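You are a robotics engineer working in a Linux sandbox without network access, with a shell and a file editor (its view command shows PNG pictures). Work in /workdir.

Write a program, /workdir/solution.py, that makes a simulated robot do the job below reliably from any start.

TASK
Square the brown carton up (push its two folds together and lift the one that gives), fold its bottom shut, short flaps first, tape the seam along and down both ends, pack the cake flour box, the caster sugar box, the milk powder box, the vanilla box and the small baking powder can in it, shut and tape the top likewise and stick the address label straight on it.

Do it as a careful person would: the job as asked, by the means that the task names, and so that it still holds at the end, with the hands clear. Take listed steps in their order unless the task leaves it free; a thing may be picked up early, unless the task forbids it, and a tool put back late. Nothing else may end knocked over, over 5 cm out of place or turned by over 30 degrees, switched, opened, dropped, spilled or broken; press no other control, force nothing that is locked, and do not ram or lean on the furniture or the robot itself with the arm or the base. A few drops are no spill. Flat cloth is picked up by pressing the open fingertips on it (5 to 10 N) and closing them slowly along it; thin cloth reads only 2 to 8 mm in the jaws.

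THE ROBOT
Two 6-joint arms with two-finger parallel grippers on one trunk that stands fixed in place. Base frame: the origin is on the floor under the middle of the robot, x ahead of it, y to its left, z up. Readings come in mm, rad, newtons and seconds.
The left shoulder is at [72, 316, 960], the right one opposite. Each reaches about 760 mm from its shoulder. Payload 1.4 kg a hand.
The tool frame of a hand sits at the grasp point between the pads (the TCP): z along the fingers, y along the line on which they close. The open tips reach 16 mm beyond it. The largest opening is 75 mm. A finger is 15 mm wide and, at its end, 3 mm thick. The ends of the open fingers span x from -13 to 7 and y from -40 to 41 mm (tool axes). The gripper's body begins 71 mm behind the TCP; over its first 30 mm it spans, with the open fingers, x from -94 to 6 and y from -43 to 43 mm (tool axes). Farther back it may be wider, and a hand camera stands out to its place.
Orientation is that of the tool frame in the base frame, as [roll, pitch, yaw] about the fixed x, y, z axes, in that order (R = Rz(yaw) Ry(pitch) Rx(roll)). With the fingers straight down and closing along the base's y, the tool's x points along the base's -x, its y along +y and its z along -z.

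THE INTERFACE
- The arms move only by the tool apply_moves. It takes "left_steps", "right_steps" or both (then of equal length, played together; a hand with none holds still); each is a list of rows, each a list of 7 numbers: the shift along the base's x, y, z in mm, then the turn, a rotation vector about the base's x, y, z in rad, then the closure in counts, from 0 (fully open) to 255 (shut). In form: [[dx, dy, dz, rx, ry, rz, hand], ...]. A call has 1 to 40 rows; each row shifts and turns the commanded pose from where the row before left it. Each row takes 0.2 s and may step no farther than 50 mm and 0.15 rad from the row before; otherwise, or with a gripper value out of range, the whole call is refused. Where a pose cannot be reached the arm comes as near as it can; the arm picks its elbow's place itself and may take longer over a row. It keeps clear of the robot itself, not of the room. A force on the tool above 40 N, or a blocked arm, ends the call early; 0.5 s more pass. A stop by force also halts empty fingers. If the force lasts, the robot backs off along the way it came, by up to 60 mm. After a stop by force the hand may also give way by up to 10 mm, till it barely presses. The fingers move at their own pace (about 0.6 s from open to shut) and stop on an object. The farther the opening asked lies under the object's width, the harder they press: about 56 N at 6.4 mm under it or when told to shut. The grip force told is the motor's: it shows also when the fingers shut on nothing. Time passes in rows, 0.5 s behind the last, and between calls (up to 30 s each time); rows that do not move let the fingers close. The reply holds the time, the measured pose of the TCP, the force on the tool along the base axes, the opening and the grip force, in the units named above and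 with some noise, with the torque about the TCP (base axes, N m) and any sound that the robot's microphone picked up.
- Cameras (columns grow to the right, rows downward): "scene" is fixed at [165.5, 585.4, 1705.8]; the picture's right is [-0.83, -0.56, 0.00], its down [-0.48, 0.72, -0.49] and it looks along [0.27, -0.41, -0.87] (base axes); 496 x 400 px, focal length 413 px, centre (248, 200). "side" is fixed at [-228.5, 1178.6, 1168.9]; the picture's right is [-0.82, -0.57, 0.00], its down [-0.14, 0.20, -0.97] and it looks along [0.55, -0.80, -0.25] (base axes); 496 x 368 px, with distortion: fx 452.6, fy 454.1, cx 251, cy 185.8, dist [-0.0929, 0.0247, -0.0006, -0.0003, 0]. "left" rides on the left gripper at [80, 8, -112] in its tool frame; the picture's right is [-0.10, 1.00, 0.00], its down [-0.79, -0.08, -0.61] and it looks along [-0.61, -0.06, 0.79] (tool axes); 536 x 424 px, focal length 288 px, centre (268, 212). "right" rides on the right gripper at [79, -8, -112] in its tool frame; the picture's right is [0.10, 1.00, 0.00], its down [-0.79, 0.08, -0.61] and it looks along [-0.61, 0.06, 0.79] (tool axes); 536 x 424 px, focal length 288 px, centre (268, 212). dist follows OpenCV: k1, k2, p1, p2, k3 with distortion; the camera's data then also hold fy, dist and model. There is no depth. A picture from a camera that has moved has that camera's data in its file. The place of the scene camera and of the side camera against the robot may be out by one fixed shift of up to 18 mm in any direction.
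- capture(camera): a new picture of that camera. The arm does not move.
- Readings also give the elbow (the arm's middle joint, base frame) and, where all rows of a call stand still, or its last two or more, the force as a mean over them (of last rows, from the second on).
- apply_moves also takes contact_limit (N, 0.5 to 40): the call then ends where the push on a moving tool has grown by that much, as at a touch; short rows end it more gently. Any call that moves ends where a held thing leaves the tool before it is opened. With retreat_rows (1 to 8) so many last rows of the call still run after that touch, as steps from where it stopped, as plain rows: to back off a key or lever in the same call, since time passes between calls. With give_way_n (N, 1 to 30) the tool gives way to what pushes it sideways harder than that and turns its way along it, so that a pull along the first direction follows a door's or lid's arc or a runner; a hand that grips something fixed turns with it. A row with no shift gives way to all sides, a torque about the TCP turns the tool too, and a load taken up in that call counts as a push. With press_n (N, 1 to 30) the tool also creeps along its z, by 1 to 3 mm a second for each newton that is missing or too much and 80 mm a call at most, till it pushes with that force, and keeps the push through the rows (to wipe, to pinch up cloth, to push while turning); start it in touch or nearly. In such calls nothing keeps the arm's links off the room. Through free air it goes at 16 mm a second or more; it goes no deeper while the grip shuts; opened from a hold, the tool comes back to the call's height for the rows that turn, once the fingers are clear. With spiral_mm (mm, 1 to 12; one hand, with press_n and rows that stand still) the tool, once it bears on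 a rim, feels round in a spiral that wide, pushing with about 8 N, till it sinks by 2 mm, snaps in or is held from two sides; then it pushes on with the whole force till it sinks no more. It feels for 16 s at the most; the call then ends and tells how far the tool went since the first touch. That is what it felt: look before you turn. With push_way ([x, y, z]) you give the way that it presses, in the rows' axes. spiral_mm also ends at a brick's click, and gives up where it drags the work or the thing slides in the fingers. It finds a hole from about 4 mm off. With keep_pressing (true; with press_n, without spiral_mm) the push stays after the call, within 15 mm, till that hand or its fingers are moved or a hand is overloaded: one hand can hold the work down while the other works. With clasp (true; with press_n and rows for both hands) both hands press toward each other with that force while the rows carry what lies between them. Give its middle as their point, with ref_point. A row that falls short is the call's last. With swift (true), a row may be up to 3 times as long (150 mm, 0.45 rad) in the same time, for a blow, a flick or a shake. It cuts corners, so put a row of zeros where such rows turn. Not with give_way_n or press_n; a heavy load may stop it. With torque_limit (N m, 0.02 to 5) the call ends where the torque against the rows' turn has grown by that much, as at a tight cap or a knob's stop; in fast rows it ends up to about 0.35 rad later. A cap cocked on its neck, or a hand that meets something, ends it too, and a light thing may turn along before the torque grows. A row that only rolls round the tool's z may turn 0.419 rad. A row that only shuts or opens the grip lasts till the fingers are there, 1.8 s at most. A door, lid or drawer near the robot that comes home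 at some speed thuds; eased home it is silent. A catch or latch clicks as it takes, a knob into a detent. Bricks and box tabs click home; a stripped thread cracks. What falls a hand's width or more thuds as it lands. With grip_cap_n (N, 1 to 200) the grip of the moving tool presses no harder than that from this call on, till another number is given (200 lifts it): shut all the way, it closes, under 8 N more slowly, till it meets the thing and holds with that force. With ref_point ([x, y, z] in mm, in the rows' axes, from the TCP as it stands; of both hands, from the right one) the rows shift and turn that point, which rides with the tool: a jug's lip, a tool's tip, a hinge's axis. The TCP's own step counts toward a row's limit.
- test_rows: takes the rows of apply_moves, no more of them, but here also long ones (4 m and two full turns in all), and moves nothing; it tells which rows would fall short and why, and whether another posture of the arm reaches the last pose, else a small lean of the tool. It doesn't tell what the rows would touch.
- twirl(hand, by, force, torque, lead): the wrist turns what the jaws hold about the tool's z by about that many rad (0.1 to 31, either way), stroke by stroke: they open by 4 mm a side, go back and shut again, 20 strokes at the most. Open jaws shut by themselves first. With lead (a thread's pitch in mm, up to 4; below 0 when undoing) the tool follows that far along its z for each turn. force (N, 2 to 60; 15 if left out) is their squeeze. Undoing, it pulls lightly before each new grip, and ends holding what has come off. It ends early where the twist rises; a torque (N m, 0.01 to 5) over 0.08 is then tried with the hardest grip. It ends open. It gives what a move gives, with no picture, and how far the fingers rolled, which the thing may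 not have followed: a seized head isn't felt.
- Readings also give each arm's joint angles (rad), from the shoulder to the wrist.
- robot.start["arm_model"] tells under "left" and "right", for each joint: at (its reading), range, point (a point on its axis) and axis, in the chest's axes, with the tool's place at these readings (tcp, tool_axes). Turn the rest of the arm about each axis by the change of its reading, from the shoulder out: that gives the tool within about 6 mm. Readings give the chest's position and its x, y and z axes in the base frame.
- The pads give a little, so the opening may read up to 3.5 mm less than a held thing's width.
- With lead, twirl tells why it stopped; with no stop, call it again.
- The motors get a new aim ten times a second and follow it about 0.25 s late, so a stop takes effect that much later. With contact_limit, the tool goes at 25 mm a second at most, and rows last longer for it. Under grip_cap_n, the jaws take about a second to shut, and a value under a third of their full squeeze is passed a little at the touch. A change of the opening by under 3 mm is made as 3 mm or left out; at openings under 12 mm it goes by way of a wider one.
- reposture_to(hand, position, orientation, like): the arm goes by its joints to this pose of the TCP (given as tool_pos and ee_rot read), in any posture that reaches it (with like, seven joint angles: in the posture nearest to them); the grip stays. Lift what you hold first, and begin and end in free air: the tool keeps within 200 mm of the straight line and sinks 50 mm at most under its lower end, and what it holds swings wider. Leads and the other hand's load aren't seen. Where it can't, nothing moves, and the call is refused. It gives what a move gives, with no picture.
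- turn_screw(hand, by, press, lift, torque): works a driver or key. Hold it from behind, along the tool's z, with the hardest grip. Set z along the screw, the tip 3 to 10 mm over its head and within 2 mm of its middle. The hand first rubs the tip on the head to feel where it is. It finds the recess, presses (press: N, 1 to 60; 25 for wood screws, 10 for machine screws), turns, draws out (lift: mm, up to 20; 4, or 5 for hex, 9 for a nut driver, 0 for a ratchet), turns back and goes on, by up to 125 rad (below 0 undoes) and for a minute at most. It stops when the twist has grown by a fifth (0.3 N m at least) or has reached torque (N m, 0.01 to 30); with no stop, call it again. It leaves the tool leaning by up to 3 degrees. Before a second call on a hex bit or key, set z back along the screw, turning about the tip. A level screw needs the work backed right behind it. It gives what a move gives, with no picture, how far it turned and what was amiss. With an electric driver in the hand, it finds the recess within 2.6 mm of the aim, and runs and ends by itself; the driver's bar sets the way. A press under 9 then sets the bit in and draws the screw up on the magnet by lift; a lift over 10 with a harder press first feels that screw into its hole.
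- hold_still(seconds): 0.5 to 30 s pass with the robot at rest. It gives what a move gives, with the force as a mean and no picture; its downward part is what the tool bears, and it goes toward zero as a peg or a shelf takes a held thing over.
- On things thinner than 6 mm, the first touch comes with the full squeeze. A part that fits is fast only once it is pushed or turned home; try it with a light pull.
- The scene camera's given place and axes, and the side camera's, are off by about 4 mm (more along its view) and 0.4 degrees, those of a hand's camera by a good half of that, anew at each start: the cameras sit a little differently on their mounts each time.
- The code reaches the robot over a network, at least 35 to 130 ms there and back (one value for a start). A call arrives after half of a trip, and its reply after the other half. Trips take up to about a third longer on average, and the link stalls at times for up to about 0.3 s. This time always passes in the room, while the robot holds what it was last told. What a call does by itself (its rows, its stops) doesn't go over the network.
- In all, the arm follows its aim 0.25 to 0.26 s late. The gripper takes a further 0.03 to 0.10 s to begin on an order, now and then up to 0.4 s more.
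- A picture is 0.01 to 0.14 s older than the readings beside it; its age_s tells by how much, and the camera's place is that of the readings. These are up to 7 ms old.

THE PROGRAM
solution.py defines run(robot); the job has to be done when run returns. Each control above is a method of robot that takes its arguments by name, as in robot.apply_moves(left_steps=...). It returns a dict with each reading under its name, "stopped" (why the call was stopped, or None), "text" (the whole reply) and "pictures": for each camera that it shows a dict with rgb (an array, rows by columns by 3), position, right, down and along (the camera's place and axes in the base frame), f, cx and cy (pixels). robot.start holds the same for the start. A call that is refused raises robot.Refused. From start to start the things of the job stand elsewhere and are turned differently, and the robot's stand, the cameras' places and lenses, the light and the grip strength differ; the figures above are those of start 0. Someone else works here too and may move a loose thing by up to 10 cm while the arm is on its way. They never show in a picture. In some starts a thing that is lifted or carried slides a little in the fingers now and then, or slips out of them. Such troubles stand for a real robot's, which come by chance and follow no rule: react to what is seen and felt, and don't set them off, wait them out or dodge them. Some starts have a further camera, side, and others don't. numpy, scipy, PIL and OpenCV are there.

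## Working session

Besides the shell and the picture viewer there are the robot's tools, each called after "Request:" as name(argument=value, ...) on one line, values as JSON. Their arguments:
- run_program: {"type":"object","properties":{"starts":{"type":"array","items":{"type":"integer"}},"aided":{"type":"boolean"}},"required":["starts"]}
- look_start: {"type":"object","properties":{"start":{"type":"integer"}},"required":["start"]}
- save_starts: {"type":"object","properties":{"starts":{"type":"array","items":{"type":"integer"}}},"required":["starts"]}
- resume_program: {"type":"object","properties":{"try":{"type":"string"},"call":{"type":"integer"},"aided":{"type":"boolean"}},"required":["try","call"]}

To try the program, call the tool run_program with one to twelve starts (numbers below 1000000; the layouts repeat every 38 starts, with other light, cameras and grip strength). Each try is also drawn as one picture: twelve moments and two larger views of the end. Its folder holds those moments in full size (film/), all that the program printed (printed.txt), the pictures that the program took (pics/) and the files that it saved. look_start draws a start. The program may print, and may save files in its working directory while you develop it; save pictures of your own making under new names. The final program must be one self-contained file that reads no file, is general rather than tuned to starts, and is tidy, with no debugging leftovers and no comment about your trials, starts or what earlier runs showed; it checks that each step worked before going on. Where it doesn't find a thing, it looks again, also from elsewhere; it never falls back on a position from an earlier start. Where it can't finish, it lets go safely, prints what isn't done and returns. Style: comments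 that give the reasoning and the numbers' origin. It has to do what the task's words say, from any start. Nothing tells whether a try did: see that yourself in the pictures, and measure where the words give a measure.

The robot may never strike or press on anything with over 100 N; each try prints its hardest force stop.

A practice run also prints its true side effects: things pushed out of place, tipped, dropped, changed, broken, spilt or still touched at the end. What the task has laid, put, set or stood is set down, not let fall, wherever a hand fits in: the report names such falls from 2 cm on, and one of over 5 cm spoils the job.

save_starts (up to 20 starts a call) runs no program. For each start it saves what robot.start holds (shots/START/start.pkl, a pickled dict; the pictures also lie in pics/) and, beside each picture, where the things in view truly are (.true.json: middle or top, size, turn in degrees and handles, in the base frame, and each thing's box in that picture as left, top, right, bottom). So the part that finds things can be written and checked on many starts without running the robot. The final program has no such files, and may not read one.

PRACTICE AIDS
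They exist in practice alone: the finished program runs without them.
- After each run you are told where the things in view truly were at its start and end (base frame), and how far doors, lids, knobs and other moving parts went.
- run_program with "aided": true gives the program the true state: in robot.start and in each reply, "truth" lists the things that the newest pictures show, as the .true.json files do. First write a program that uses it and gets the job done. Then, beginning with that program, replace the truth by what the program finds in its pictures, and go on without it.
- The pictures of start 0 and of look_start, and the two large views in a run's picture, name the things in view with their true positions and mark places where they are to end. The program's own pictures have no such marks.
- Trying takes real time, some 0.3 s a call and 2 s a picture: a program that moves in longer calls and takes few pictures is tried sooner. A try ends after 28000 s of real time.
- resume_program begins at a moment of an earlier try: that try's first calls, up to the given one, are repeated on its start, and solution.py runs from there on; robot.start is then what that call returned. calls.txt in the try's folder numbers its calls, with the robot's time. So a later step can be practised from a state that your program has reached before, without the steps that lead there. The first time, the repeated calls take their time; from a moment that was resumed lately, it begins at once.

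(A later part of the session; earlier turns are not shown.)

```bash
cd /workdir; cat src/g_job.py src/d_carton.py
```

```text
# ----------------------------------------------------------------------------------------------
# The job's footing: what is known of the things, where to look from, and where the work is easiest.
# ----------------------------------------------------------------------------------------------
CARTON, TAPE_GUN, ADDRESS, LABEL_FEEDER = "carton", "tape gun", "address label", "label feeder"
PARKED = {hand: (vec(330, 470 * s, 990), pointing(20, 10 * s)) for hand, s in SIDE.items()}
SURE = 0.45      # a merit above what chance gives
EASY = 10.0      # a margin (see Job.ease) that leaves nothing to wish for
ENOUGH = 3.0     # and one that will do
# Changes to a viewpoint that is out of reach: swing round the target, height (degrees), distance, roll.
VIEW_CHANGES = sorted(product((0, 15, -15, 35, -35), (0, 10, -10, 20), (0, -50, 60, -110), (0, 30, -30)),
                      key=lambda c: abs(c[0]) + abs(c[1]) + abs(c[2]) / 5 + abs(c[3]) / 3)


class Work:
    """Key poses of a piece of work, as stages {hand: pose}, for each of its choices; earlier ones are preferred.

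    A stage may name the carton as it then stands, for the hands' bodies to clear. touches names what the fingers may touch.
    slack is added to the joints' margin where that is not the point.
    """

    def __init__(self, stages, *choices, touches=(), width=8.0, enough=EASY, slack=0.0):
        self.stages, self.choices = stages, list(product(*choices))
        self.touches, self.width, self.enough, self.slack = touches, width, enough, slack


class Job(Robot):
    def __init__(self, link):
        super().__init__(link)
        self.things = {}
        self.table_edge = None
        self.gun_home = None     # where the tape gun lay at first
        self.gun_rest = None     # and where it lies between the strips
        self.packed = []
        self.doubted = None      # the thing that the last close look did not bear out
        self.hold = None         # the gun's pose in the right hand's tool axes

    carton = property(lambda self: self.things[CARTON])

    def note(self, name, thing):
        self.things[name], self.room.things[name] = thing, thing.boxes()

    def forget(self, name):
        del self.room.things[name]
        return self.things.pop(name)

    def under_hand(self, hand, thing, hold):
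        """Where a thing that has just left the hand is to be looked for."""
        p, R = self.arm[hand].pose()
        return thing.at(vec(*(p + R @ hold[0])[:2], thing.p[2]), rot(Z, azimuth(R @ hold[1][:, 0])))

    @staticmethod
    def bearing(hand, target):
        """From this side a hand looks at a target most easily."""
        return azimuth(vec(60, 300 * SIDE[hand], 0) - target) + 14

    def viewpoint(self, hand, target, swing, far, height, others):
        """A free pose that has the target 20 degrees off the fingers, in the middle of the picture's clear part."""
        for more_swing, higher, farther, roll in VIEW_CHANGES:
            way = rot(Z, self.bearing(hand, target) + swing + more_swing) @ vec(cosd(height + higher), 0, sind(height + higher))
            pose = with_point(target + (far + farther) * way, frame(-way, x=-Z) @ rot(Z, roll) @ rot(Y, 20), vec(80, 8 * SIDE[hand], -112))
            if self.arm[hand].room(pose) > 0.08 and self.room.clearance(arm_balls(hand, joints_for(hand, *pose)[0], 0), others) > 35:
                return pose
        raise Trouble(f"the {hand} camera finds no place to look from")

    def pictures(self, target, hands, swing=0.0, far=400.0, height=45.0):
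        goals = {hand: PARKED[hand] for hand in SIDE if self.arm[hand].held is None}
        others = None
        for hand in hands:
            goals[hand] = self.viewpoint(hand, target, swing, far, height, others)
            others = self.arm[hand].balls(joints_for(hand, *goals[hand])[0])
        self.travel(goals)
        # Shut jaws hide the least; they are shut only here, where nothing can get between them.
        self.grip({hand: SHUT for hand in hands}, wait=4 if any(self.arm[hand].width > 3 for hand in hands) else 1)
        return [self.look(hand) for hand in hands]

    def locate(self, name, *guesses, hands=SIDE):
        """Find a thing where it is expected; failing that, in any of the guessed states round there, from more sides."""
        guesses = guesses or (self.things[name],)
        self.note(name, guesses[0])
        hands, others, views = [hand for hand in hands if self.arm[hand].held is None], bulk_of(self.things, name), []
        for swing, far in ((0, 400), (-35, 480), (35, 480)):
            views += self.pictures(guesses[0].p + 20 * Z, hands, swing, far)
            thing, sure = found(guesses[0], views, others, grid(36, 36, 6), range(-12, 13, 3))
            if sure < SURE:
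                thing, sure = max((found(guess, views, others, grid(130, 130, 8), range(-48, 49, 4)) for guess in guesses),
                                  key=lambda fit: fit[1])
            if sure >= SURE:
                self.note(name, thing)
                return thing
        raise Trouble(f"the {name} is not to be seen")

    def confirm(self, name, *hands):
        """A last look from close by: someone may have moved the thing while the hands were on their way.

        Such a look shows little, so it is not repeated if one from afar has since found the thing at the same place.
        """
        thing, others, doubted = self.things[name], bulk_of(self.things, name), self.doubted
        self.doubted = None
        if doubted is None or distance(doubted.pose, thing.pose) > 12:
            if merit(*fitted(thing, (2, 2, 2, 0, 0, 1), [self.look(hand) for hand in hands], others), others) < 0.3:
                self.doubted = thing
                raise Trouble(f"the {name} is not where it was")

    def approach(self, goals, name=CARTON, still=()):
        """Go to the poses from which a step begins; an idle hand keeps out of the way."""
        self.travel({**PARKED, **goals})
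        hands = [hand for hand in goals if hand not in still]
        self.settle(*hands, tries=2)
        self.confirm(name, *hands)

    def ease(self, stages, touches=(), width=8.0, floor=-np.inf, slack=0.0):
        """The least margin at these stages: in mm to the things, and in hundredths of a radian to the joints' ends."""
        postures = [{hand: joints_for(hand, *stage[hand][:2], self.arm[hand].offset) for hand in SIDE if hand in stage} for stage in stages]
        least = slack + min(100 * room for posture in postures for _, room in posture.values())
        boxes = self.room.boxes((CARTON, *touches))
        for stage, posture in zip(stages, postures):
            if least <= floor:
                break
            arms = [arm_balls(hand, q, width) for hand, (q, _) in posture.items()]
            balls = np.vstack(arms)
            least = min(least, gaps(balls, boxes).min())
            if len(arms) == 2:
                least = min(least, apartness(*arms) - 20)    # the robot itself keeps its arms some 20 mm apart
            if CARTON in stage:
                # The balls enclose the bodies generously, and a flap gives way.
                least = min(least, gaps(balls[balls[:, 3] > 0], stage[CARTON].boxes()).min() + 8)
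        return least

    def best_choice(self, work, thing, floor=-np.inf):
        best = floor, work.choices[0]
        for choice in work.choices:
            ease = self.ease(work.stages(thing, *choice), work.touches, work.width, best[0], work.slack)
            best = max(best, (ease, choice), key=lambda pair: pair[0])
            if ease >= work.enough:
                break
        return best

    def choose(self, work, thing=None):
        ease, choice = self.best_choice(work, thing or self.carton)
        if ease < -ENOUGH:
            raise Trouble("the hands have no room for the next step")
        return choice

    def suits(self, works, carton):
        return all(self.best_choice(work, carton, 0)[0] >= ENOUGH for work in works)

    def best_place(self, works, places):
        """Of (carton, cost) pairs, the carton that leaves these works the widest margins; None if none will do."""
        best, chosen = np.exp(ENOUGH / 4), None
        for carton, cost in sorted(places, key=lambda place: place[1]):
            for work in works:
                if cost < best:
                    cost += np.exp(-min(self.best_choice(work, carton, -4 * np.log(best - cost))[0], 2 * EASY) / 4)
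            if cost < best - 1e-6:
                best, chosen = cost, carton
        return chosen

    def standing_place(self, works, later, carton, headings=range(95, 131, 5)):
        """The best place for these works, and if it can be for the later ones too.

        The erect carton is to stand all on the table, with room to turn: its corners lie 138 mm out.
        """
        places = []
        for x, y in product(range(370, 491, 12), range(-100, 181, 20)):
            gap = self.room.clearance(np.array([[x, y, TABLE + 4, 138]]), but=(CARTON, "table"))
            for heading in headings:
                inside = x - LONG / 2 * abs(cosd(heading)) - WIDE / 2 * sind(heading) - self.table_edge
                way = np.linalg.norm(carton.p[:2] - (x, y)) + 2 * abs(heading - azimuth(carton.along))
                places.append((carton.put(x, y, heading), np.exp(-gap / 8) + np.exp(-(inside + 15) / 8) + way / 3000))
        place = self.best_place([*later, *works], places) or self.best_place(works, places)
        require(place, "there is no place on the table where the arms can do the next step")
        return place

    def back_off(self, arm):
        """Let go of any flap, and leave by whichever way is the freest."""
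        if self.room.clearance(arm.balls()) < 25:
            if arm.held is None:
                self.grip({arm.hand: jaws(arm.width + 20 * (arm.grip == SHUT and arm.width > 1))})
            back = -arm.aim[1][:, 2]
            ways = [shifted(arm.aim, far * unit(way)) for far in (70, 40, 15) for way in (back, back + Z, Z)]
            self.lead(arm.hand, max(ways, key=lambda pose: min(self.room.clearance(arm.balls(joints_for(arm.hand, *pose)[0])),
                                                               1000 * arm.room(pose))), speed=60, wait=1)
        if arm.astray:
            # In free air the readings tell the command.
            arm.command, arm.astray = pose_at(arm.hand, arm.command_for(arm.q)), False

    def withdraw(self):
        """Get both hands free. A move that is cut short on the way is no reason to leave out the others."""
        for move in (self.relax, *(lambda arm=arm: self.back_off(arm) for arm in self.arm.values())):
            for _ in range(2):
                with suppress(Trouble):
                    move()
                    break

    def attempt(self, what, step, look_again=None, done=lambda: False, tries=4):
        """Do a step, which raises Trouble unless it sees its result; after trouble, back off, look and try again.

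        Unless told otherwise, it is the carton that is looked for.
        """
        for count in range(tries + 1):
            try:
                if count:
                    self.withdraw()
                    (look_again or (lambda: self.locate(CARTON)))()
                    if done():
                        return None
                if count < tries:
                    return step()
            except Trouble as trouble:
                print(f"While trying to {what}: {trouble}.")
        raise Trouble(f"could not {what}")


def look_round(job):
    """Calibrate the arms, and find all things on the table."""
    calibration = survey(job)
    seen_by = {hand: [view for view in calibration.views if view.hand == hand] for hand in SIDE}
    middle = [view for view in calibration.views if abs(view.p[1]) < 260]

    heights = {}

    def search(name, thing, views, shifts, turns, least=SURE):
        views, others, heights[name] = list(views), bulk_of(job.things, name), thing.p[2]
        for swing in (0, -40, 40, None):
            guess, sure = found(thing, views, others, shifts, turns)
            if sure >= least:
                return job.note(name, guess)
            require(swing is not None, f"the {name} is not to be seen")
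            views += job.pictures(guess.p if swing else thing.p, [LEFT if thing.p[1] > 0 else RIGHT], swing, 480)

    search("leaflet", LEAFLET, middle, grid(160, 180, 8), range(-27, 28, 3))
    search(CARTON, flat_carton(), middle, grid(160, 200, 8), range(-36, 37, 3))
    search("board", BOARD, seen_by[RIGHT], grid(130, 130, 8), range(-24, 25, 3), 0.38)
    for name in (FLOUR, SUGAR, MILK, VANILLA):
        search(name, GOODS[name], seen_by[LEFT], grid(260, 260, 8), range(0, 180, 10))
    calibration.refine(job.things, heights)
    for arm in job.arm.values():
        arm.aim = arm.pose()
    for name, thing in job.things.items():
        job.note(name, thing)
    search(CAN, GOODS[CAN], seen_by[LEFT], grid(260, 260, 4), [0])
    search("tray", TRAY, seen_by[LEFT], grid(170, 170, 8), range(0, 180, 4))
    board = job.things["board"]
    for name, thing in ((TAPE_GUN, GUN), (ADDRESS, LABEL), (LABEL_FEEDER, FEEDER)):
        search(name, thing.at(vec(*board.p[:2], thing.p[2]), board.R), seen_by[RIGHT], grid(130, 130, 6), range(-12, 13, 3))
    job.gun_home = job.things[TAPE_GUN]

    # The table reaches at least as far as the things on it do, but for a corner that may overhang.
    nearest = min(box.corners()[:, 0].min() for name in (CARTON, "board", "tray") for box in job.things[name].boxes()) + 20
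    views = job.pictures(vec(nearest - 50, 0, TABLE), [LEFT], -70, 460) + job.pictures(vec(nearest - 50, 0, TABLE), [RIGHT], 42, 460)
    edge, sure = found(TABLE_EDGE.at(vec(nearest - 70, 0, TABLE), np.eye(3)), views, bulk_of(job.things, None), grid(80, 0, 4), (-2, 0, 2))
    job.table_edge = edge.p[0] if sure >= SURE else nearest
# ----------------------------------------------------------------------------------------------
# The carton: four walls round a parallelogram, and eight flaps. Sizes as measured in pictures.
# ----------------------------------------------------------------------------------------------
LONG, WIDE, HIGH, FLAP, CARD = 220.0, 150.0, 101.0, 75.0, 3.5
UP, DOWN = 1, -1
NEAR, FAR = "near", "far"
WALLS = (LEFT, RIGHT, NEAR, FAR)
OUTWARD = {LEFT: 1, RIGHT: -1, NEAR: 1, FAR: -1}
OPPOSITE = {**OTHER, NEAR: FAR, FAR: NEAR}
FLAPS = list(product((UP, DOWN), WALLS))


class Carton(Thing):
    """Middle p, and axes R: along the seam to the left, toward the robot, and up to the end being worked on.

    skew is the angle by which the end walls have risen from flat (90 degrees: square), and flaps
    holds how far each (end, wall) flap is folded in (90 degrees: shut). taped names the ends that are.
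    """

    def __init__(self, p, R, skew=90.0):
        self.p, self.R, self.skew, self.flaps, self.taped = p, R, skew, dict.fromkeys(FLAPS, 0.0), ()

    along = property(lambda self: unit(self.R[:, 0] * [1, 1, 0]))
    away = property(lambda self: cross(self.along, Z))
    stands = property(lambda self: abs(self.R[2, 2]) > 0.5)
    # Short flaps that are folded in keep the walls square; without them the carton shears at a touch.
    firm = property(lambda self: any(min(self.flaps[end, hand] for hand in SIDE) > 45 for end in (UP, DOWN)))
    top = property(lambda self: self.p + (HIGH / 2 + CARD) * Z)

    def changed(self, by):
        """As for any thing; further figures change the skew and then the flaps' angles."""
        by = np.pad(by, (0, 15 - len(by)))
        return super().changed(by).but(skew=self.skew + by[6], flaps={key: self.flaps[key] + more for key, more in zip(FLAPS, by[7:])})

    def folded(self, **angles):
        """With the named upper flaps at these angles."""
        return self.but(flaps={**self.flaps, **{(UP, wall): angle for wall, angle in angles.items()}})

    def put(self, x, y, heading):
        """Slid to this place, with the seam at this azimuth."""
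        return self.at(vec(x, y, self.p[2]), rot(Z, heading - azimuth(self.along)) @ self.R)

    def resting(self, gap=0.0):
        """Raised or lowered till its lowest corner is this far over the table."""
        return self.at(self.p + (TABLE + gap - min(box.corners()[:, 2].min() for box in self.boxes())) * Z, self.R)

    def ends_swapped(self):
        """The same carton, with its sides named as after half a turn about the upright."""
        return self.but(R=self.R * [-1, -1, 1], flaps={(end, wall): self.flaps[end, OPPOSITE[wall]] for end, wall in FLAPS})

    def faces_swapped(self):
        """The same carton, with its sides named as after half a turn about the seam."""
        return self.but(R=self.R * [1, -1, -1], skew=180 - self.skew, taped=tuple(-end for end in self.taped),
                        flaps={(end, wall): self.flaps[-end, wall if wall in SIDE else OPPOSITE[wall]] for end, wall in FLAPS})

    def encloses(self, p, margin=0.0):
        return (np.abs((p - self.p) @ self.R)[:2] < vec(LONG, WIDE) / 2 + margin).all()

    def wall(self, name):
        """The middle of a wall's inner face, its outward normal, its direction and its width."""
        (along, toward, up), s = self.R.T, OUTWARD[name]
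        across = toward * sind(self.skew) + along * cosd(self.skew)
        if name in SIDE:
            return self.p + s * LONG / 2 * along, s * cross(across, up), across, WIDE
        return self.p + s * WIDE / 2 * across, s * toward, along, LONG

    def flap(self, wall, angle=None, end=UP):
        """The middle of a flap's crease, the way from there to its free edge, and its outward normal."""
        angle = self.flaps[end, wall] if angle is None else angle
        (middle, out, _, _), up = self.wall(wall), end * self.R[:, 2]
        # The short flaps' creases lie one card's thickness farther in, so that the long ones shut over them.
        crease = middle + (HIGH / 2 - CARD * (wall in SIDE)) * up
        return crease, up * cosd(angle) - out * sind(angle), out * cosd(angle) + up * sind(angle)

    def boxes(self):
        """The flaps in the order of FLAPS, then the walls."""
        panels = []
        for end, wall in FLAPS:
            crease, way, normal = self.flap(wall, end=end)
            width = WIDE - 2 * CARD if wall in SIDE else LONG
            panels.append(Box(crease + FLAP / 2 * way + CARD / 2 * normal, frame(way, y=normal), (width, CARD, FLAP)))
        for middle, out, _, width in map(self.wall, WALLS):
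            panels.append(Box(middle + CARD / 2 * out, frame(self.R[:, 2], y=out), (width, CARD, HIGH)))
        return panels

    solids = boxes

    def edges(self):
        return box_edges(self.boxes())

    def variants(self):
        return [self.but(skew=self.skew + more) for more in ((0, -8, 8, -16, 16) if self.stands and not self.firm else (0,))]

    def matched(self, views, others):
        if not self.stands:
            return fitted(self, (10, 10, 2 + 4 * abs(sind(2 * self.skew)), 0, 0, 6, 0.1 * (self.skew - 2)), views, others)
        return fitted(self, (8, 8, 2, 0, 0, 4, 5), views, others, (4, 3, 2, 1.5))

    def refined(self, views, corrected, others):
        """The card's two faces give twin edges, so the fit is also begun 6 mm off. Flaps spring back by
        amounts that differ, so each loose upper one is tried at all angles, with a bonus for the expected one."""
        if not self.stands:
            return self, corrected
        starts = (self.changed(np.r_[6 * way, 0, 0, 0]) for way in (self.along, self.away, -self.along, -self.away))
        carton, corrected = max([(self, corrected), *(start.matched(views, others) for start in starts)], key=lambda fit: merit(*fit, others))
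        for k, wall in enumerate(() if UP in self.taped else WALLS):
            def score(angle):
                total, seen = support(carton.folded(**{wall: angle}), corrected, others, range(12 * k, 12 * k + 12), 2.0)
                return total - 0.33 * seen + 8 * (abs(angle - self.flaps[UP, wall]) < 12)
            carton = carton.folded(**{wall: max(np.arange(-68, 105, 4.0), key=score)})
        flaps = [(4 if end == UP else 2) * (end not in self.taped) for end, _ in FLAPS]
        return fitted(carton, (5, 5, 2, 0.7, 0.7, 3, 4, *flaps), views, others, (3, 2, 2, 1.5, 1.2, 1))
```

```bash
cd /workdir; head -3 runs/078_start81/moves.txt; awk '$1>=700 && $1<=742' runs/078_start81/moves.txt | cut -c1-220; cat dev.py | head -150
```

```text
1 swing:4  l[ 241  421 1057] e[-2  0  2] r[ 0 -1  0] F[ 0 -1 -2] w0.0 r[ 242 -420 1058] e[0 0 3] r[-1  0  0] F[ 0  1 -2] w0.0
4 swing:4  l[355 402 983] e[ 1  0 -1] r[0 0 0] F[-3 -1 -3] w0.0 r[ 356 -402  983] e[ 1  0 -2] r[0 0 0] F[-4  1 -2] w0.0
7 swing:4  l[ 348  391 1010] e[-1  1  0] r[0 0 0] F[3 2 1] w0.0 r[ 348 -390 1008] e[-1  0 -2] r[0 0 0] F[ 3 -2  1] w0.0
700 act:6  l[337  90 806] e[ 1  2 -2] r[0 1 0] F[ 3  0 -3] w0.0 r[610  32 824] e[ 3 -1 11] r[ 0  0 -1] F[-7 -2  1] w0.0
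701 act:7  l[ 317   95 1015] e[ 1 -1  0] r[-2  0  0] F[ 0  1 -2] w0.0 r[ 373  -56 1012] e[ 1  6 -2] r[ 1  1 -1] F[3 2 1] w0.0
705 act:3  l[550 191 806] e[ 0  4 -6] r[1 0 1] F[1 0 2] w0.0 r[380 -58 810] e[-1  0 -3] r[0 0 0] F[ 0 -1  2] w0.0
710 act:4  l[535 175 814] e[1 1 1] r[-1  0  0] F[ 4  2 -2] w0.0 r[398 -45 815] e[1 1 2] r[0 0 0] F[-3 -2  2] w0.0
711 act:5  l[383 153 810] e[8 6 2] r[ 1 -1  1] F[ 2  3 -3] w0.0 r[572 -25 821] e[2 1 8] r[ 0 -1  0] F[-5 -2  2] w0.0
712 act:6  l[368 168 810] e[3 2 2] r[ 0 -1  0] F[ 2  0 -2] w0.0 r[582 -46 820] e[2 0 7] r[ 0 -1  0] F[-5  0  2] w0.0
713 act:7  l[ 319   93 1015] e[ 2 -3  1] r[-2  0  0] F[-1  2 -2] w0.0 r[ 374  -57 1013] e[ 2  5 -1] r[ 1  1 -1] F[-1  0 -1] w0.0
717 act:3  l[383 180 803] e[-2  6 -5] r[1 0 0] F[0 0 0] w0.0 r[ 412 -124  810] e[-2  0 -2] r[0 0 1] F[0 0 2] w0.0
722 act:4  l[380 153 812] e[ 2 -1  4] r[-1  0  0] F[ 3  1 -2] w0.0 r[ 420 -105  815] e[1 0 3] r[ 0  0 -1] F[-4 -2  1] w0.0
724 act:5  l[374 149 811] e[1 2 3] r[-1  0  1] F[ 1  3 -1] w0.0 r[572 -26 819] e[2 0 5] r[ 1  0 -1] F[-5 -1  2] w0.0
725 act:6  l[365 166 810] e[ 2 -1  2] r[-1  0  0] F[ 3  0 -2] w0.0 r[581 -46 820] e[2 0 6] r[ 0 -1 -1] F[-7  0  2] w0.0
726 act:7  l[ 317   98 1016] e[1 1 1] r[-1  0  0] F[ 0  1 -2] w0.0 r[ 373  -59 1014] e[ 0  3 -1] r[ 0  1 -1] F[-1  0 -2] w0.0
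730 act:3  l[362 176 806] e[ 0  5 -6] r[1 1 1] F[ 0 -1  2] w0.0 r[ 472 -105  809] e[-3  0 -1] r[ 0  0 -1] F[1 0 1] w0.0
735 act:4  l[364 151 815] e[ 0 -1  3] r[-1 -1  0] F[0 2 2] w0.0 r[476 -84 810] e[2 2 1] r[ 0  0 -1] F[-4 -1  1] w0.0
736 act:5  l[380 150 812] e[2 4 0] r[0 0 1] F[-3  3  2] w0.0 r[572 -25 815] e[3 2 2] r[0 0 0] F[-5 -1  1] w0.0
737 act:6  l[370 166 814] e[ 1 -1  2] r[-1 -1  0] F[ 2 -2 -4] w0.0 r[581 -46 814] e[2 1 1] r[0 0 0] F[-6 -1  1] w0.0
738 act:7  l[ 317   98 1016] e[1 2 2] r[-1  0  0] F[-1  1 -2] w0.0 r[ 372  -60 1013] e[-1  2  0] r[0 1 0] F[ 0 -1 -2] w0.0
742 act:3  l[354 176 806] e[ 0  5 -6] r[1 1 1] F[0 0 2] w0.0 r[477 -99 809] e[-2  0  0] r[0 0 0] F[ 0 -1  2] w0.0
# development harness: runs sol.STEPS with logging against the truth, checkpoints, saved views
import sys,pickle,os,glob,time,traceback
import numpy as np
np.set_printoptions(precision=1,suppress=True,linewidth=170)
import sol
from scipy.optimize import least_squares
cv2=sol.cv2; cv2.setNumThreads(1)
from sol import *
KNOWN=('clock','left_','right_','chest','left joints allow','right joints allow','stops so far')
OPT=dict(override=False,verbose=False,scene=False)
class Link:
    def __init__(s,robot,n=0): s.r=robot; s.start=robot.start; s.Refused=robot.Refused; s.n=n; s.truth={}; s.last={}; s.clock=robot.start.get('clock',0)
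    def __getattr__(s,name):
        f=getattr(s.r,name)
        def call(**kw):
            try: r=f(**kw)
            except Exception as e: print('   ! refused',s.n,where(),str(e)[:200]); raise
            s.n+=1; s.clock=r.get('clock',s.clock)
            if name=='capture': s.last={t['name']:t for t in r.get('truth') or []}; s.truth.update(s.last)
            else:
                s.truth={}
                x=[l for l in r['text'].split('\n') if not l.startswith(KNOWN)]
                if x: print('   !',s.n,where(),' | '.join(x)[:200],file=MOVES if all(l.startswith('heard: rip') or l=='heard: snap' for l in x) else sys.stdout)
            return r
        return call
SKIP={'call','send','play','follow','lead','lead_both','shift','grip','travel','settle','pictures','locate','approach','look','confirm','where','_follow','_locate','_look','_confirm','<lambda>','<listcomp>','<dictcomp>','_require','require','_choose','choose','go','_send'}
def where():
    f=sys._getframe(1)
    while f.f_back and f.f_code.co_name in SKIP: f=f.f_back
    return '%s:%d'%(f.f_code.co_name,f.f_lineno-f.f_code.co_firstlineno)
FR=[np.zeros(3),np.eye(3)]
def to_arm(p): return FR[1]@vec(*p)+FR[0]
TNAME={CAN:'small baking powder can',TAPE_GUN:'red tape gun',**{n:n for n in (FLOUR,SUGAR,MILK,VANILLA,ADDRESS)}}
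def fit_frame(job,T):
    P=[(vec(*T[t]['centre']),job.things[n].p,n) for n,t in TNAME.items() if t in T and n in job.things]
    if 'brown carton' in T: w=job.carton.wall(NEAR); P.append((vec(*T['brown carton']['centre']),w[0]+1.75*w[1],CARTON))
    r=lambda x:np.ravel([(rot(Z,x[2]+1e-9)@a-b)[:2]+x[:2] for a,b,_ in P])
    x=least_squares(r,np.zeros(3),loss='soft_l1').x; FR[:]=vec(*x[:2],0),rot(Z,x[2]+1e-9)
    print('frame',x,' '.join('%s(%.0f,%.0f)'%(p[2].split()[-2 if 'box' in p[2] else -1],*e) for p,e in zip(P,r(x).reshape(-1,2))))
def variants(c): return [c,c.ends_swapped(),c.faces_swapped(),c.faces_swapped().ends_swapped()]
WN={'front':NEAR,'back':FAR,'left':LEFT,'right':RIGHT}
def true_carton(T,guess):
    obs=[((UP if n.split()[3]=='bottom' else DOWN,WN[n.split()[2]]),to_arm(t['pivot']),FR[1]@vec(*t['axis']),t['now']) for n,t in T.items() if n.endswith('flap')]
    if len(obs)<2: return None
    w=[T['brown carton '+n]['now'] if n!='back wall' else 180-T['brown carton '+n]['now'] for n in ('left wall','right wall','back wall') if 'brown carton '+n in T]
    best=None
    for k,g in enumerate(variants(guess)):
        c=g.but(skew=w[0] if w else g.skew,flaps={**g.flaps,**{o[0]:o[3] for o in obs}})
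        def res(x):
            d=c.changed(x); o=[]
            for (e,wl),p,a,_ in obs:
                cr,way,n=d.flap(wl,0,e); o+=[cr+1.75*n-p,60*(cross(n,way)-a)]
            return np.r_[np.ravel(o),x[3:]*.005]
        s=least_squares(res,np.zeros(6)); cost=np.linalg.norm(s.x[3:])/57+np.abs(s.fun).max()/20
        if best is None or cost<best[0]:
            t=variants(c.changed(s.x))[k]; mark=variants(g.but(flaps={**dict.fromkeys(FLAPS,0),**{o[0]:1 for o in obs}}))[k]
            t.seen=[key for key in FLAPS if mark.flaps[key]]; t.has_skew=bool(w); t.res=np.abs(s.fun).max(); best=cost,t
    return best[1]
def true_thing(name,T,guess):
    if name==CARTON: return true_carton(T,guess)
    t=T.get(TNAME.get(name))
    if t:
        per=90 if name in(TAPE_GUN,ADDRESS) else 180; d=(t['yaw']+azimuth(FR[1][:,0])-azimuth(guess.R[:,0])+per/2)%per-per/2
        o=guess.at(to_arm(t['centre']),rot(Z,d+1e-9)@guess.R); o.tilt=t.get('tilt'); return o
def brief(c):
    if not isinstance(c,Carton): return '(%.0f,%.0f,%.0f) az%.0f'%(*c.p,azimuth(c.R[:,0]))
    return '(%.0f,%.0f,%.0f) az%.0f sk%.0f '%(*c.p,azimuth(c.along),c.skew)+','.join('%.0f'%c.flaps[UP,w] for w in WALLS)
def differ(c,t):
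    e=(c.p-t.p); r=np.degrees(rotvec(c.R@t.R.T))
    if not isinstance(c,Carton): return 'd(%.0f,%.0f,%.0f) yaw%.1f tilt%s'%(*e,r[2],t.tilt),np.abs(e[:2]).max()>9 or abs(r[2])>6
    f=[c.flaps[UP,w]-t.flaps[UP,w] if (UP,w) in t.seen else None for w in WALLS]
    low=[t.flaps[k] for k in t.seen if k[0]==DOWN and abs(t.flaps[k]-c.flaps[k])>5]
    return ('d(%.0f,%.0f,%.0f) r(%.0f,%.0f,%.1f) '%(*e,*r)+('sk%.0f '%(c.skew-t.skew) if t.has_skew else '')+','.join('?' if v is None else '%.0f'%v for v in f)+(' low%s'%low if low else ''),
            np.abs(e).max()>9 or abs(r[2])>4 or abs(c.skew-t.skew)>6 or max(abs(v or 0) for v in f)>9)
def bare(v):
    v=copy(v); v.__dict__={k:x for k,x in v.__dict__.items() if k not in('gradients','edge_maps')}; v.colour_maps={}; return v
VIEWS=[]
look0=Robot.look
def _look(s,hand):
    v=look0(s,hand); v.truth=s.link.last; v.n=s.link.n; v.tool=s.arm[hand].pose(); v.width=s.arm[hand].width; v.hold=s.hold; VIEWS.append(v)
    if sys._getframe(1).f_code.co_name in('measure_hold','pack','lay_label','take_label','test'): pickle.dump(dict(views=[bare(v)],things=dict(s.things),frame=list(FR),where=where(),packed=list(s.packed)),open('shot_%04d.pkl'%s.link.n,'wb'))
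    return v
Robot.look=_look
def record(kind,job,**k):
    things={n:t for n,t in job.things.items()}
    pickle.dump(dict(views=[bare(v) for v in VIEWS],things=things,frame=list(FR),where=where(),**k),open('%s_%04d.pkl'%(kind,job.link.n),'wb'))
merit0=sol.merit; MER=[]
def _merit(*a): m=merit0(*a); MER.append(m); return m
sol.merit=_merit
locate0=Job.locate
def _locate(s,name,*g,**k):
    VIEWS.clear(); MER.clear(); guess=g[0] if g else s.things[name]; t0=time.process_time()
    try: c=locate0(s,name,*g,**k); err=None
    except Trouble as e: c,err=guess,e
    t1=time.process_time()-t0
    if OPT['scene']: s.link.capture(camera='scene')
    t=true_thing(name,s.link.truth,c); d,bad=differ(c,t) if t else ('',False)
    print('#%d %s %s %s m%.2f/%dv %.0fs %s%s'%(s.link.n,where(),name.split()[-2 if 'box' in name else -1],brief(c),max(MER or [0]),len(VIEWS),t1,d,' BAD' if bad or err else ''))
    record('loc',s,name=name,guesses=g or (guess,),result=c,true=t)
    if OPT['override'] and t and (bad or err):
        s.note(name,t); return t
    if err: raise err
    return c
Job.locate=_locate
confirm0=Job.confirm
def _confirm(s,name,*hands):
    VIEWS.clear(); MER.clear(); c=s.things[name]; err=None
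    try: confirm0(s,name,*hands)
    except Trouble as e: err=e
    t=true_thing(name,s.link.truth,c); d,bad=differ(c,t) if t else ('',False)
    if err or bad or OPT['verbose']: print('   c',s.link.n,where(),np.round(np.array(MER)*100),d,err or '')
    record('con',s,name=name,true=t,merit=list(MER))
    if err and not(OPT['override'] and not bad): raise err
Job.confirm=_confirm
follow0=Robot.follow
def _follow(s,paths,*a,**k):
    try: follow0(s,paths,*a,**k)
    finally:
        o=''
        for h in paths:
            m=s.arm[h]; p,R=m.pose(); o+=' %s%s e%s r%s F%s w%.1f'%(h[0],np.int32(np.round(m.point(m.touch))),np.int32(np.round(m.point(m.touch)-m.aim[0]-m.aim[1]@m.touch)),np.int32(np.round(np.degrees(rotvec(R@m.aim[1].T)))),np.int32(np.round(m.force)),m.width)
        print(s.link.n,where(),o,file=MOVES)
Robot.follow=_follow
send0=Robot.send; LAG=[]
def _send(s,commands,**k):
    try: send0(s,commands,**k)
    finally:
        for h in commands:
            a=s.arm[h]; LAG.append(dict(n=s.link.n,where=where(),hand=h,rows=np.float32([joints_for(h,*c[:2])[0] for c in commands[h]]),q=a.q,way=a.way.copy(),bias=a.bias.copy(),load=a.load,push=a.push,touch=a.touch,force=a.force,aim=a.reading_for(a.aim),stopped=s.reading.get('stopped')))
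Robot.send=_send
tape0=sol.tape_on
def _tape(views,points,across,normal):
    r=tape0(views,points,across,normal); print('   tape',''.join('#' if x else '.' for x in r),end='\n' if normal[2]<.5 else '')
    pickle.dump(dict(views=[bare(v) for v in views],args=(points,across,normal)),open('tape_%04d_%d.pkl'%(views[-1].n,normal[2]>.5),'wb')); return r
sol.tape_on=_tape
hold0=sol.measure_hold
def _hold(job):
    MER.clear(); hold0(job); p,R=job.hold; g=hold_of(GUN,gun_grasp(GUN)); d=p+R@ROLLER-g[0]-g[1]@ROLLER
    print('   hold',job.link.n,'m%.2f'%max(MER),d,file=MOVES if np.abs(d).max()<8 and max(MER)>.3 else sys.stdout)
sol.measure_hold=_hold
inside0=sol.lies_inside
def _inside(job,name):
    VIEWS.clear(); MER.clear(); r=inside0(job,name); t=job.link.last.get(TNAME[name]); c=job.carton
    print('   inside',job.link.n,name.split()[-2],r,'m%.2f/%dv'%(max(MER),len(VIEWS)),t and ((to_arm(t['centre'])-slot(c,name).p)@np.column_stack([c.along,c.away,Z]),t.get('tilt')))
    record('ins',job,name=name,packed=list(job.packed)); return r
sol.lies_inside=_inside
choose0=Job.choose
def _choose(s,work,thing=None):
    e,c=s.best_choice(work,thing or s.carton)
    if e<3: print('   low',where(),c,round(e))
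```

```bash
cd /workdir; for s in 81 111 101 106; do echo == $s; grep -E "turn_over" runs/078_start$s/moves.txt | cut -c1-200; done; ls runs/078_start101 runs/078_start101/film | head -60 | tr '\n' ' '
```

```text
== 81
359 turn_over:17  l[377 181 814] e[ 0  2 -3] r[0 0 0] F[0 0 3] w0.0 r[512 -67 811] e[-1  2 -2] r[0 0 0] F[0 1 1] w0.0
364 turn_over:18  l[389 155 815] e[-2  1 -1] r[0 1 0] F[-3  1  0] w0.0 r[503 -45 810] e[ 3 -2 -3] r[0 0 0] F[ 6 -1  0] w0.0
365 turn_over:19  l[390 155 816] e[ 0 -1  0] r[0 0 0] F[-1  4 -1] w0.0 r[502 -45 809] e[ 2 -1 -4] r[ 0  0 -1] F[ 3 -4 -1] w0.0
366 turn_over:20  l[398 159 849] e[1 0 2] r[0 0 0] F[-3  3 -3] w0.0 r[509 -42 842] e[ 1 -1 -2] r[ 0  1 -1] F[ 1 -5 -2] w0.0
367 turn_over:22  l[362 145 904] e[-5  1 -1] r[0 1 0] F[1 4 0] w0.0 r[500 -41 905] e[-1  1  3] r[0 0 0] F[-5 -5 -1] w0.0
368 turn_over:25  l[359 144 875] e[-2  1  0] r[0 0 1] F[-2  5  2] w0.0 r[497 -40 876] e[2 2 4] r[ 1 -1  0] F[ 4 -5  1] w0.0
369 turn_over:25  l[368 151 852] e[-4  1 -1] r[0 1 0] F[-3  3  1] w0.0 r[506 -34 854] e[1 2 5] r[1 0 0] F[-4 -6  0] w0.0
370 turn_over:25  l[376 155 835] e[-3 -1  2] r[0 0 0] F[-3  4  3] w0.0 r[517 -28 839] e[4 2 9] r[1 0 0] F[-4 -6  1] w0.0
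371 turn_over:26  l[362 178 837] e[-1 -1  1] r[0 0 0] F[ 3 -2 -1] w0.0 r[530 -51 836] e[1 1 3] r[1 0 0] F[-8  1  0] w0.0
== 111
319 turn_over:17  l[365 155 816] e[-4  2 -1] r[1 1 0] F[0 1 2] w0.0 r[ 451 -119  812] e[-4 -3 -4] r[0 0 1] F[ 1 -1  1] w0.0
324 turn_over:18  l[381 127 817] e[4 1 0] r[0 0 0] F[-4  3  2] w0.0 r[452 -89 816] e[ 5 -1  1] r[ 0  0 -1] F[ 4 -1 -1] w0.0
325 turn_over:19  l[382 127 817] e[ 5 -1  0] r[ 0 -1  1] F[-3  5  0] w0.0 r[451 -89 816] e[4 1 1] r[ 0  0 -1] F[ 3 -4  0] w0.0
326 turn_over:20  l[390 130 847] e[ 6 -1  0] r[ 0 -1  0] F[-2  4 -4] w0.0 r[458 -87 846] e[4 1 1] r[ 0  0 -1] F[ 0 -5 -2] w0.0
327 turn_over:22  l[363 126 915] e[13 -9 10] r[-2 -3  0] F[3 1 0] w0.0 r[425 -65 918] e[-4 15 15] r[4 0 2] F[ 1 -2 -1] w0.0
328 turn_over:25  l[349 129 888] e[ 12 -12  14] r[-3 -3 -2] F[-1  1  3] w0.0 r[418 -60 889] e[ 1 13 16] r[3 0 0] F[ 1 -3  3] w0.0
329 turn_over:25  l[358 137 863] e[ 9 -8 10] r[-3 -2 -1] F[-2  4  4] w0.0 r[434 -61 864] e[ 5  8 13] r[ 1 -1  0] F[-3 -6  2] w0.0
330 turn_over:25  l[364 145 841] e[ 5 -4  7] r[-2 -1 -1] F[-5  5  3] w0.0 r[448 -64 841] e[10  2  9] r[ 0 -1 -1] F[-2 -7  3] w0.0
331 turn_over:26  l[354 174 836] e[ 5 -1  0] r[-1 -1  0] F[ 3 -1 -2] w0.0 r[453 -91 837] e[5 1 3] r[0 0 0] F[-5  1  0] w0.0
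== 101
365 turn_over:17  l[353 112 815] e[-2  2 -3] r[1 1 0] F[0 0 1] w0.0 r[ 420 -169  813] e[-2 -4 -2] r[-1  0  1] F[1 0 1] w0.0
370 turn_over:18  l[363  84 817] e[1 1 0] r[0 0 0] F[-3  2  0] w0.0 r[ 418 -137  815] e[3 0 0] r[ 0  0 -1] F[ 4 -2  0] w0.0
371 turn_over:19  l[364  85 818] e[3 1 0] r[0 0 1] F[-2  5  0] w0.0 r[ 416 -138  815] e[ 0  0 -1] r[ 0  0 -1] F[ 2 -4 -2] w0.0
372 turn_over:20  l[374  87 847] e[5 1 0] r[ 0 -1  0] F[-2  4 -4] w0.0 r[ 426 -135  844] e[ 3  1 -1] r[ 0  0 -1] F[ 1 -5 -2] w0.0
373 turn_over:22  l[335  84 905] e[ 0 -1  0] r[0 0 0] F[ 3  4 -1] w0.0 r[ 398 -136  904] e[2 0 1] r[0 0 0] F[ 5 -5 -1] w0.0
374 turn_over:25  l[324  86 876] e[2 0 1] r[0 0 1] F[-1  6  2] w0.0 r[ 386 -134  875] e[3 1 2] r[1 0 0] F[ 2 -7  2] w0.0
375 turn_over:25  l[336  90 853] e[1 1 0] r[0 0 0] F[-2  4  2] w0.0 r[ 397 -131  854] e[2 1 3] r[ 1  0 -1] F[-2 -6  0] w0.0
376 turn_over:25  l[344  92 834] e[0 0 0] r[0 0 0] F[-4  5  1] w0.0 r[ 408 -127  835] e[3 2 3] r[ 1  0 -1] F[-3 -5  0] w0.0
377 turn_over:26  l[339 117 836] e[ 2 -2  0] r[0 0 0] F[ 2 -2 -2] w0.0 r[ 416 -156  836] e[4 0 2] r[ 0  0 -1] F[-4  1  2] w0.0
== 106
325 turn_over:17  l[459 140 814] e[ 0  1 -2] r[1 0 0] F[0 1 2] w0.0 r[ 528 -137  812] e[-3 -2 -2] r[-1  1  0] F[ 1 -1  2] w0.0
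330 turn_over:18  l[468 112 816] e[2 1 0] r[0 0 0] F[-4  1  0] w0.0 r[ 526 -108  812] e[ 2 -1 -2] r[0 0 0] F[ 6  0 -1] w0.0
331 turn_over:19  l[470 112 817] e[ 4 -1  1] r[ 0 -1  0] F[-2  5  0] w0.0 r[ 526 -109  811] e[ 1  0 -3] r[0 0 0] F[ 5 -5 -2] w0.0
332 turn_over:20  l[478 115 843] e[ 4  0 -4] r[ 0 -1  0] F[-2  4 -4] w0.0 r[ 535 -106  845] e[3 1 0] r[0 0 0] F[ 1 -5 -3] w0.0
334 turn_over:22  l[391 106 902] e[ 3  1 -3] r[0 0 0] F[ 2  4 -1] w0.0 r[506 -92 907] e[2 1 4] r[1 0 0] F[-5 -4 -1] w0.0
335 turn_over:25  l[360 113 872] e[ 3  3 -3] r[0 0 1] F[ 2  5 -1] w0.0 r[475 -85 873] e[3 2 1] r[1 0 0] F[ 8 -6 -1] w0.0
336 turn_over:25  l[369 117 853] e[1 1 1] r[ 0 -1  0] F[-3  4  3] w0.0 r[489 -79 858] e[6 2 7] r[ 1 -1  0] F[-3 -6  0] w0.0
337 turn_over:25  l[377 121 834] e[1 0 0] r[0 0 0] F[-3  3  2] w0.0 r[497 -75 838] e[6 1 6] r[1 0 0] F[-4 -6  0] w0.0
338 turn_over:26  l[363 145 835] e[ 1  0 -1] r[0 0 0] F[ 3 -1 -1] w0.0 r[513 -98 839] e[7 2 5] r[ 1 -2  0] F[-7  0  0] w0.0
runs/078_start101: calls.txt ck_1.pkl ck_2.pkl ck_3.pkl ck_4.pkl ck_5.pkl ck_6.pkl ck_7.pkl con_0038.pkl con_0055.pkl con_0070.pkl con_0102.pkl con_0119.pkl con_0135.pkl con_0147.pkl con_0159.pkl con_0170.pkl con_0186.pkl con_0202.pkl con_0218.pkl con_0229.pkl con_0271.pkl con_0283.pkl con_0295.pkl con_0309.pkl con_0320.pkl con_0369.pkl con_0401.pkl film film.png lag.pkl loc_0049.pkl loc_0065.pkl loc_0097.pkl loc_0114.pkl loc_0130.pkl loc_0142.pkl loc_0154.pkl loc_0166.pkl loc_0182.pkl loc_0198.pkl loc_0210.pkl loc_0214.pkl loc_0259.pkl loc_0263.pkl loc_0278.pkl loc_0290.pkl loc_0302.pkl loc_0305.pkl loc_0350.pkl loc_0354.pkl loc_0381.pkl loc_0395.pkl loc_0417.pkl loc_0427.pkl loc_0437.pkl loc_0444.pkl log.txt moves.txt 
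```

```bash
cd /workdir; sed -n 150,220p dev.py; cat stub.sh; cat src/z_run.py; cat ck.py
```

```text
    if e<3: print('   low',where(),c,round(e))
    return choose0(s,work,thing)
Job.choose=_choose
def save_ck(job,k):
    job.grip({h:a.grip for h,a in job.arm.items()},wait=1)
    d={a:b for a,b in job.__dict__.items() if a not in('link','reading')}
    pickle.dump((job.link.n,d,list(FR)),open('ck_%d.pkl'%k,'wb')); print('== ck%d call %d t%.0f'%(k,job.link.n,job.link.clock))
def begin(robot,frm=None,**opt):
    global MOVES
    OPT.update(opt); sys.stdout=open('log.txt','w',buffering=1); MOVES=open('moves.txt','w',buffering=1)
    if frm is None: return Job(Link(robot)),0
    run_,k=frm; n,d,fr=pickle.load(open(glob.glob(f'/workdir/runs/{run_}*')[0]+f'/ck_{k}.pkl','rb')); FR[:]=fr
    L=Link(robot,n); L.start=pickle.load(open('/workdir/shots/0/start.pkl','rb')); job=Job(L); job.__dict__.update(d); job.reading=robot.start
    for h,a in job.arm.items():
        old=a.read_pose[0]; a.read(robot.start); assert np.linalg.norm(old-a.read_pose[0])<8,'RESUME MISMATCH'
    return job,k
def main(robot,frm=None,upto=99,steps=None,**opt):
    job,k0=begin(robot,frm,**opt)
    for k,(name,step) in enumerate(STEPS):
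        if k<k0 or k>=upto or (steps and k not in steps): continue
        t=time.process_time(); VIEWS.clear(); MER.clear()
        try: step(job)
        except Exception as e:
            print('FAILED',name,repr(e),[f'{f.name}:{f.lineno}' for f in traceback.extract_tb(sys.exc_info()[2])][1:]); job.link.capture(camera='scene'); break
        finally:
            pickle.dump(LAG,open('lag.pkl','wb'))
            if k==0:
                T={t['name']:t for t in robot.start.get('truth',[])}
                for v in VIEWS: T.update(v.truth)
                if T and CARTON in job.things: fit_frame(job,T)
                record('survey',job); print('edge',job.table_edge,'views',len(VIEWS),'carton',CARTON in job.things and brief(job.carton))
        print('-- %s cpu %.0fs'%(name,time.process_time()-t),end=' '); save_ck(job,k+1)
    return job
cd /workdir; python3 build.py
cat > solution.py <<E
import sys; sys.path.insert(0,'/workdir')
from dev import *
def run(robot): main(robot,$1)
E
python3 -c "import solution" && echo ok
# ----------------------------------------------------------------------------------------------
# The job from beginning to end.
# ----------------------------------------------------------------------------------------------
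def get_gun_ready(job):
    job.gun_rest = gun_resting_place(job)
    move_gun(job, "turn the tape gun", job.gun_rest)


def erect_carton(job):
    job.attempt("square the carton up", lambda: square_up(job), lambda: find_lying(job, job.carton.skew), lambda: is_square(job.carton))


def stand_carton(job):
    lay = job.carton
    job.attempt("stand the carton up", lambda: carry(job, [], shutting(job)), lambda: job.locate(CARTON, job.carton, lay), lambda: job.carton.stands)


def shut_bottom(job):
    fold_shut(job, 166)


def tape_bottom(job):
    tape_seam(job, [CLASP])


def set_upright(job):
    job.attempt("turn the carton over", lambda: turn_over(job), lambda: find_either_way_up(job), lambda: UP not in job.carton.taped)


def shut_top(job):
    fold_shut(job, 140)


def tape_top(job):
    tape_seam(job, [])


def put_gun_back(job):
    move_gun(job, "put the tape gun back", job.gun_home)


STEPS = [("finding the things", look_round), ("readying the tape gun", get_gun_ready), ("squaring the carton up", erect_carton),
         ("standing it up", stand_carton), ("folding the bottom shut", shut_bottom), ("taping the bottom", tape_bottom),
         ("turning the carton over", set_upright), ("packing", pack_goods), ("folding the top shut", shut_top),
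         ("taping the top", tape_top), ("sticking the label on", stick_label), ("putting the tape gun back", put_gun_back)]


def run(robot):
    job = Job(robot)
    for k, (_, step) in enumerate(STEPS):
        try:
            step(job)
        except Trouble as trouble:
            print(f"Stopped: {trouble}. Not done: {', '.join(name for name, _ in STEPS[k:])}.")
            break
    job.withdraw()
    with suppress(Trouble):
        job.travel(PARKED)
# load a run's checkpoint (or a locate record) into the offline mock
import sys; sys.argv=sys.argv[:1]
from mock import *
import glob
def ck(run,s,k,loc=None):
    n,d,fr=pickle.load(open(f'/workdir/runs/{run}_start{s}/ck_{k}.pkl','rb'))
    j=Mock(Link(0)); j.pics=0; j.w=40; j.eases=[]; j.near={}; j.__dict__.update(d)
    if loc:
        r=pickle.load(open(f'/workdir/runs/{run}_start{s}/loc_{loc:04d}.pkl','rb'))
        for nm,t in r['things'].items(): j.note(nm,t)
        j.note(r['name'],r['result'])
    return j
def why(j,stages,touches=(),width=8.):
    for k,st in enumerate(stages):
        o={}; B={}
        for h in SIDE:
            if h in st:
                q,room=joints_for(h,*st[h][:2],j.arm[h].offset); o[h[0]+' room']=100*room; B[h]=arm_balls(h,q,width)
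                if room<.1: o[h[0]+' q'+str(np.round(q,2))]=-99
                for n,b in j.room.things.items():
                    if n not in (CARTON,*touches): o[h[0]+'|'+n]=gaps(B[h],b).min()
                if CARTON in st: o[h[0]+'|c']=gaps(B[h][B[h][:,3]>0],st[CARTON].boxes()).min()+8
        if len(B)==2: o['l|r']=apartness(B[LEFT],B[RIGHT])-20
        print(' ',k,*['%s=%.0f'%x for x in o.items() if x[1]<14])
def whyw(j,w,c):
    e,ch=j.best_choice(w,c); print(round(e),ch); why(j,w.stages(c,*ch),w.touches,w.width)
def mk(n):
    j=Mock(Link(n)); j.pics=0; j.w=40; j.eases=[]; j.near={}; th=layout(n); j.table_edge=th.pop('edge').p[0]
    for k,t in th.items(): j.note({'gun':TAPE_GUN,'label':ADDRESS,'feeder':LABEL_FEEDER}.get(k,k),t)
    j.gun_home=j.things[TAPE_GUN]
    for h in SIDE: j.arm[h].aim=survey_pose(h,*SURVEY[-1])
    return j
```

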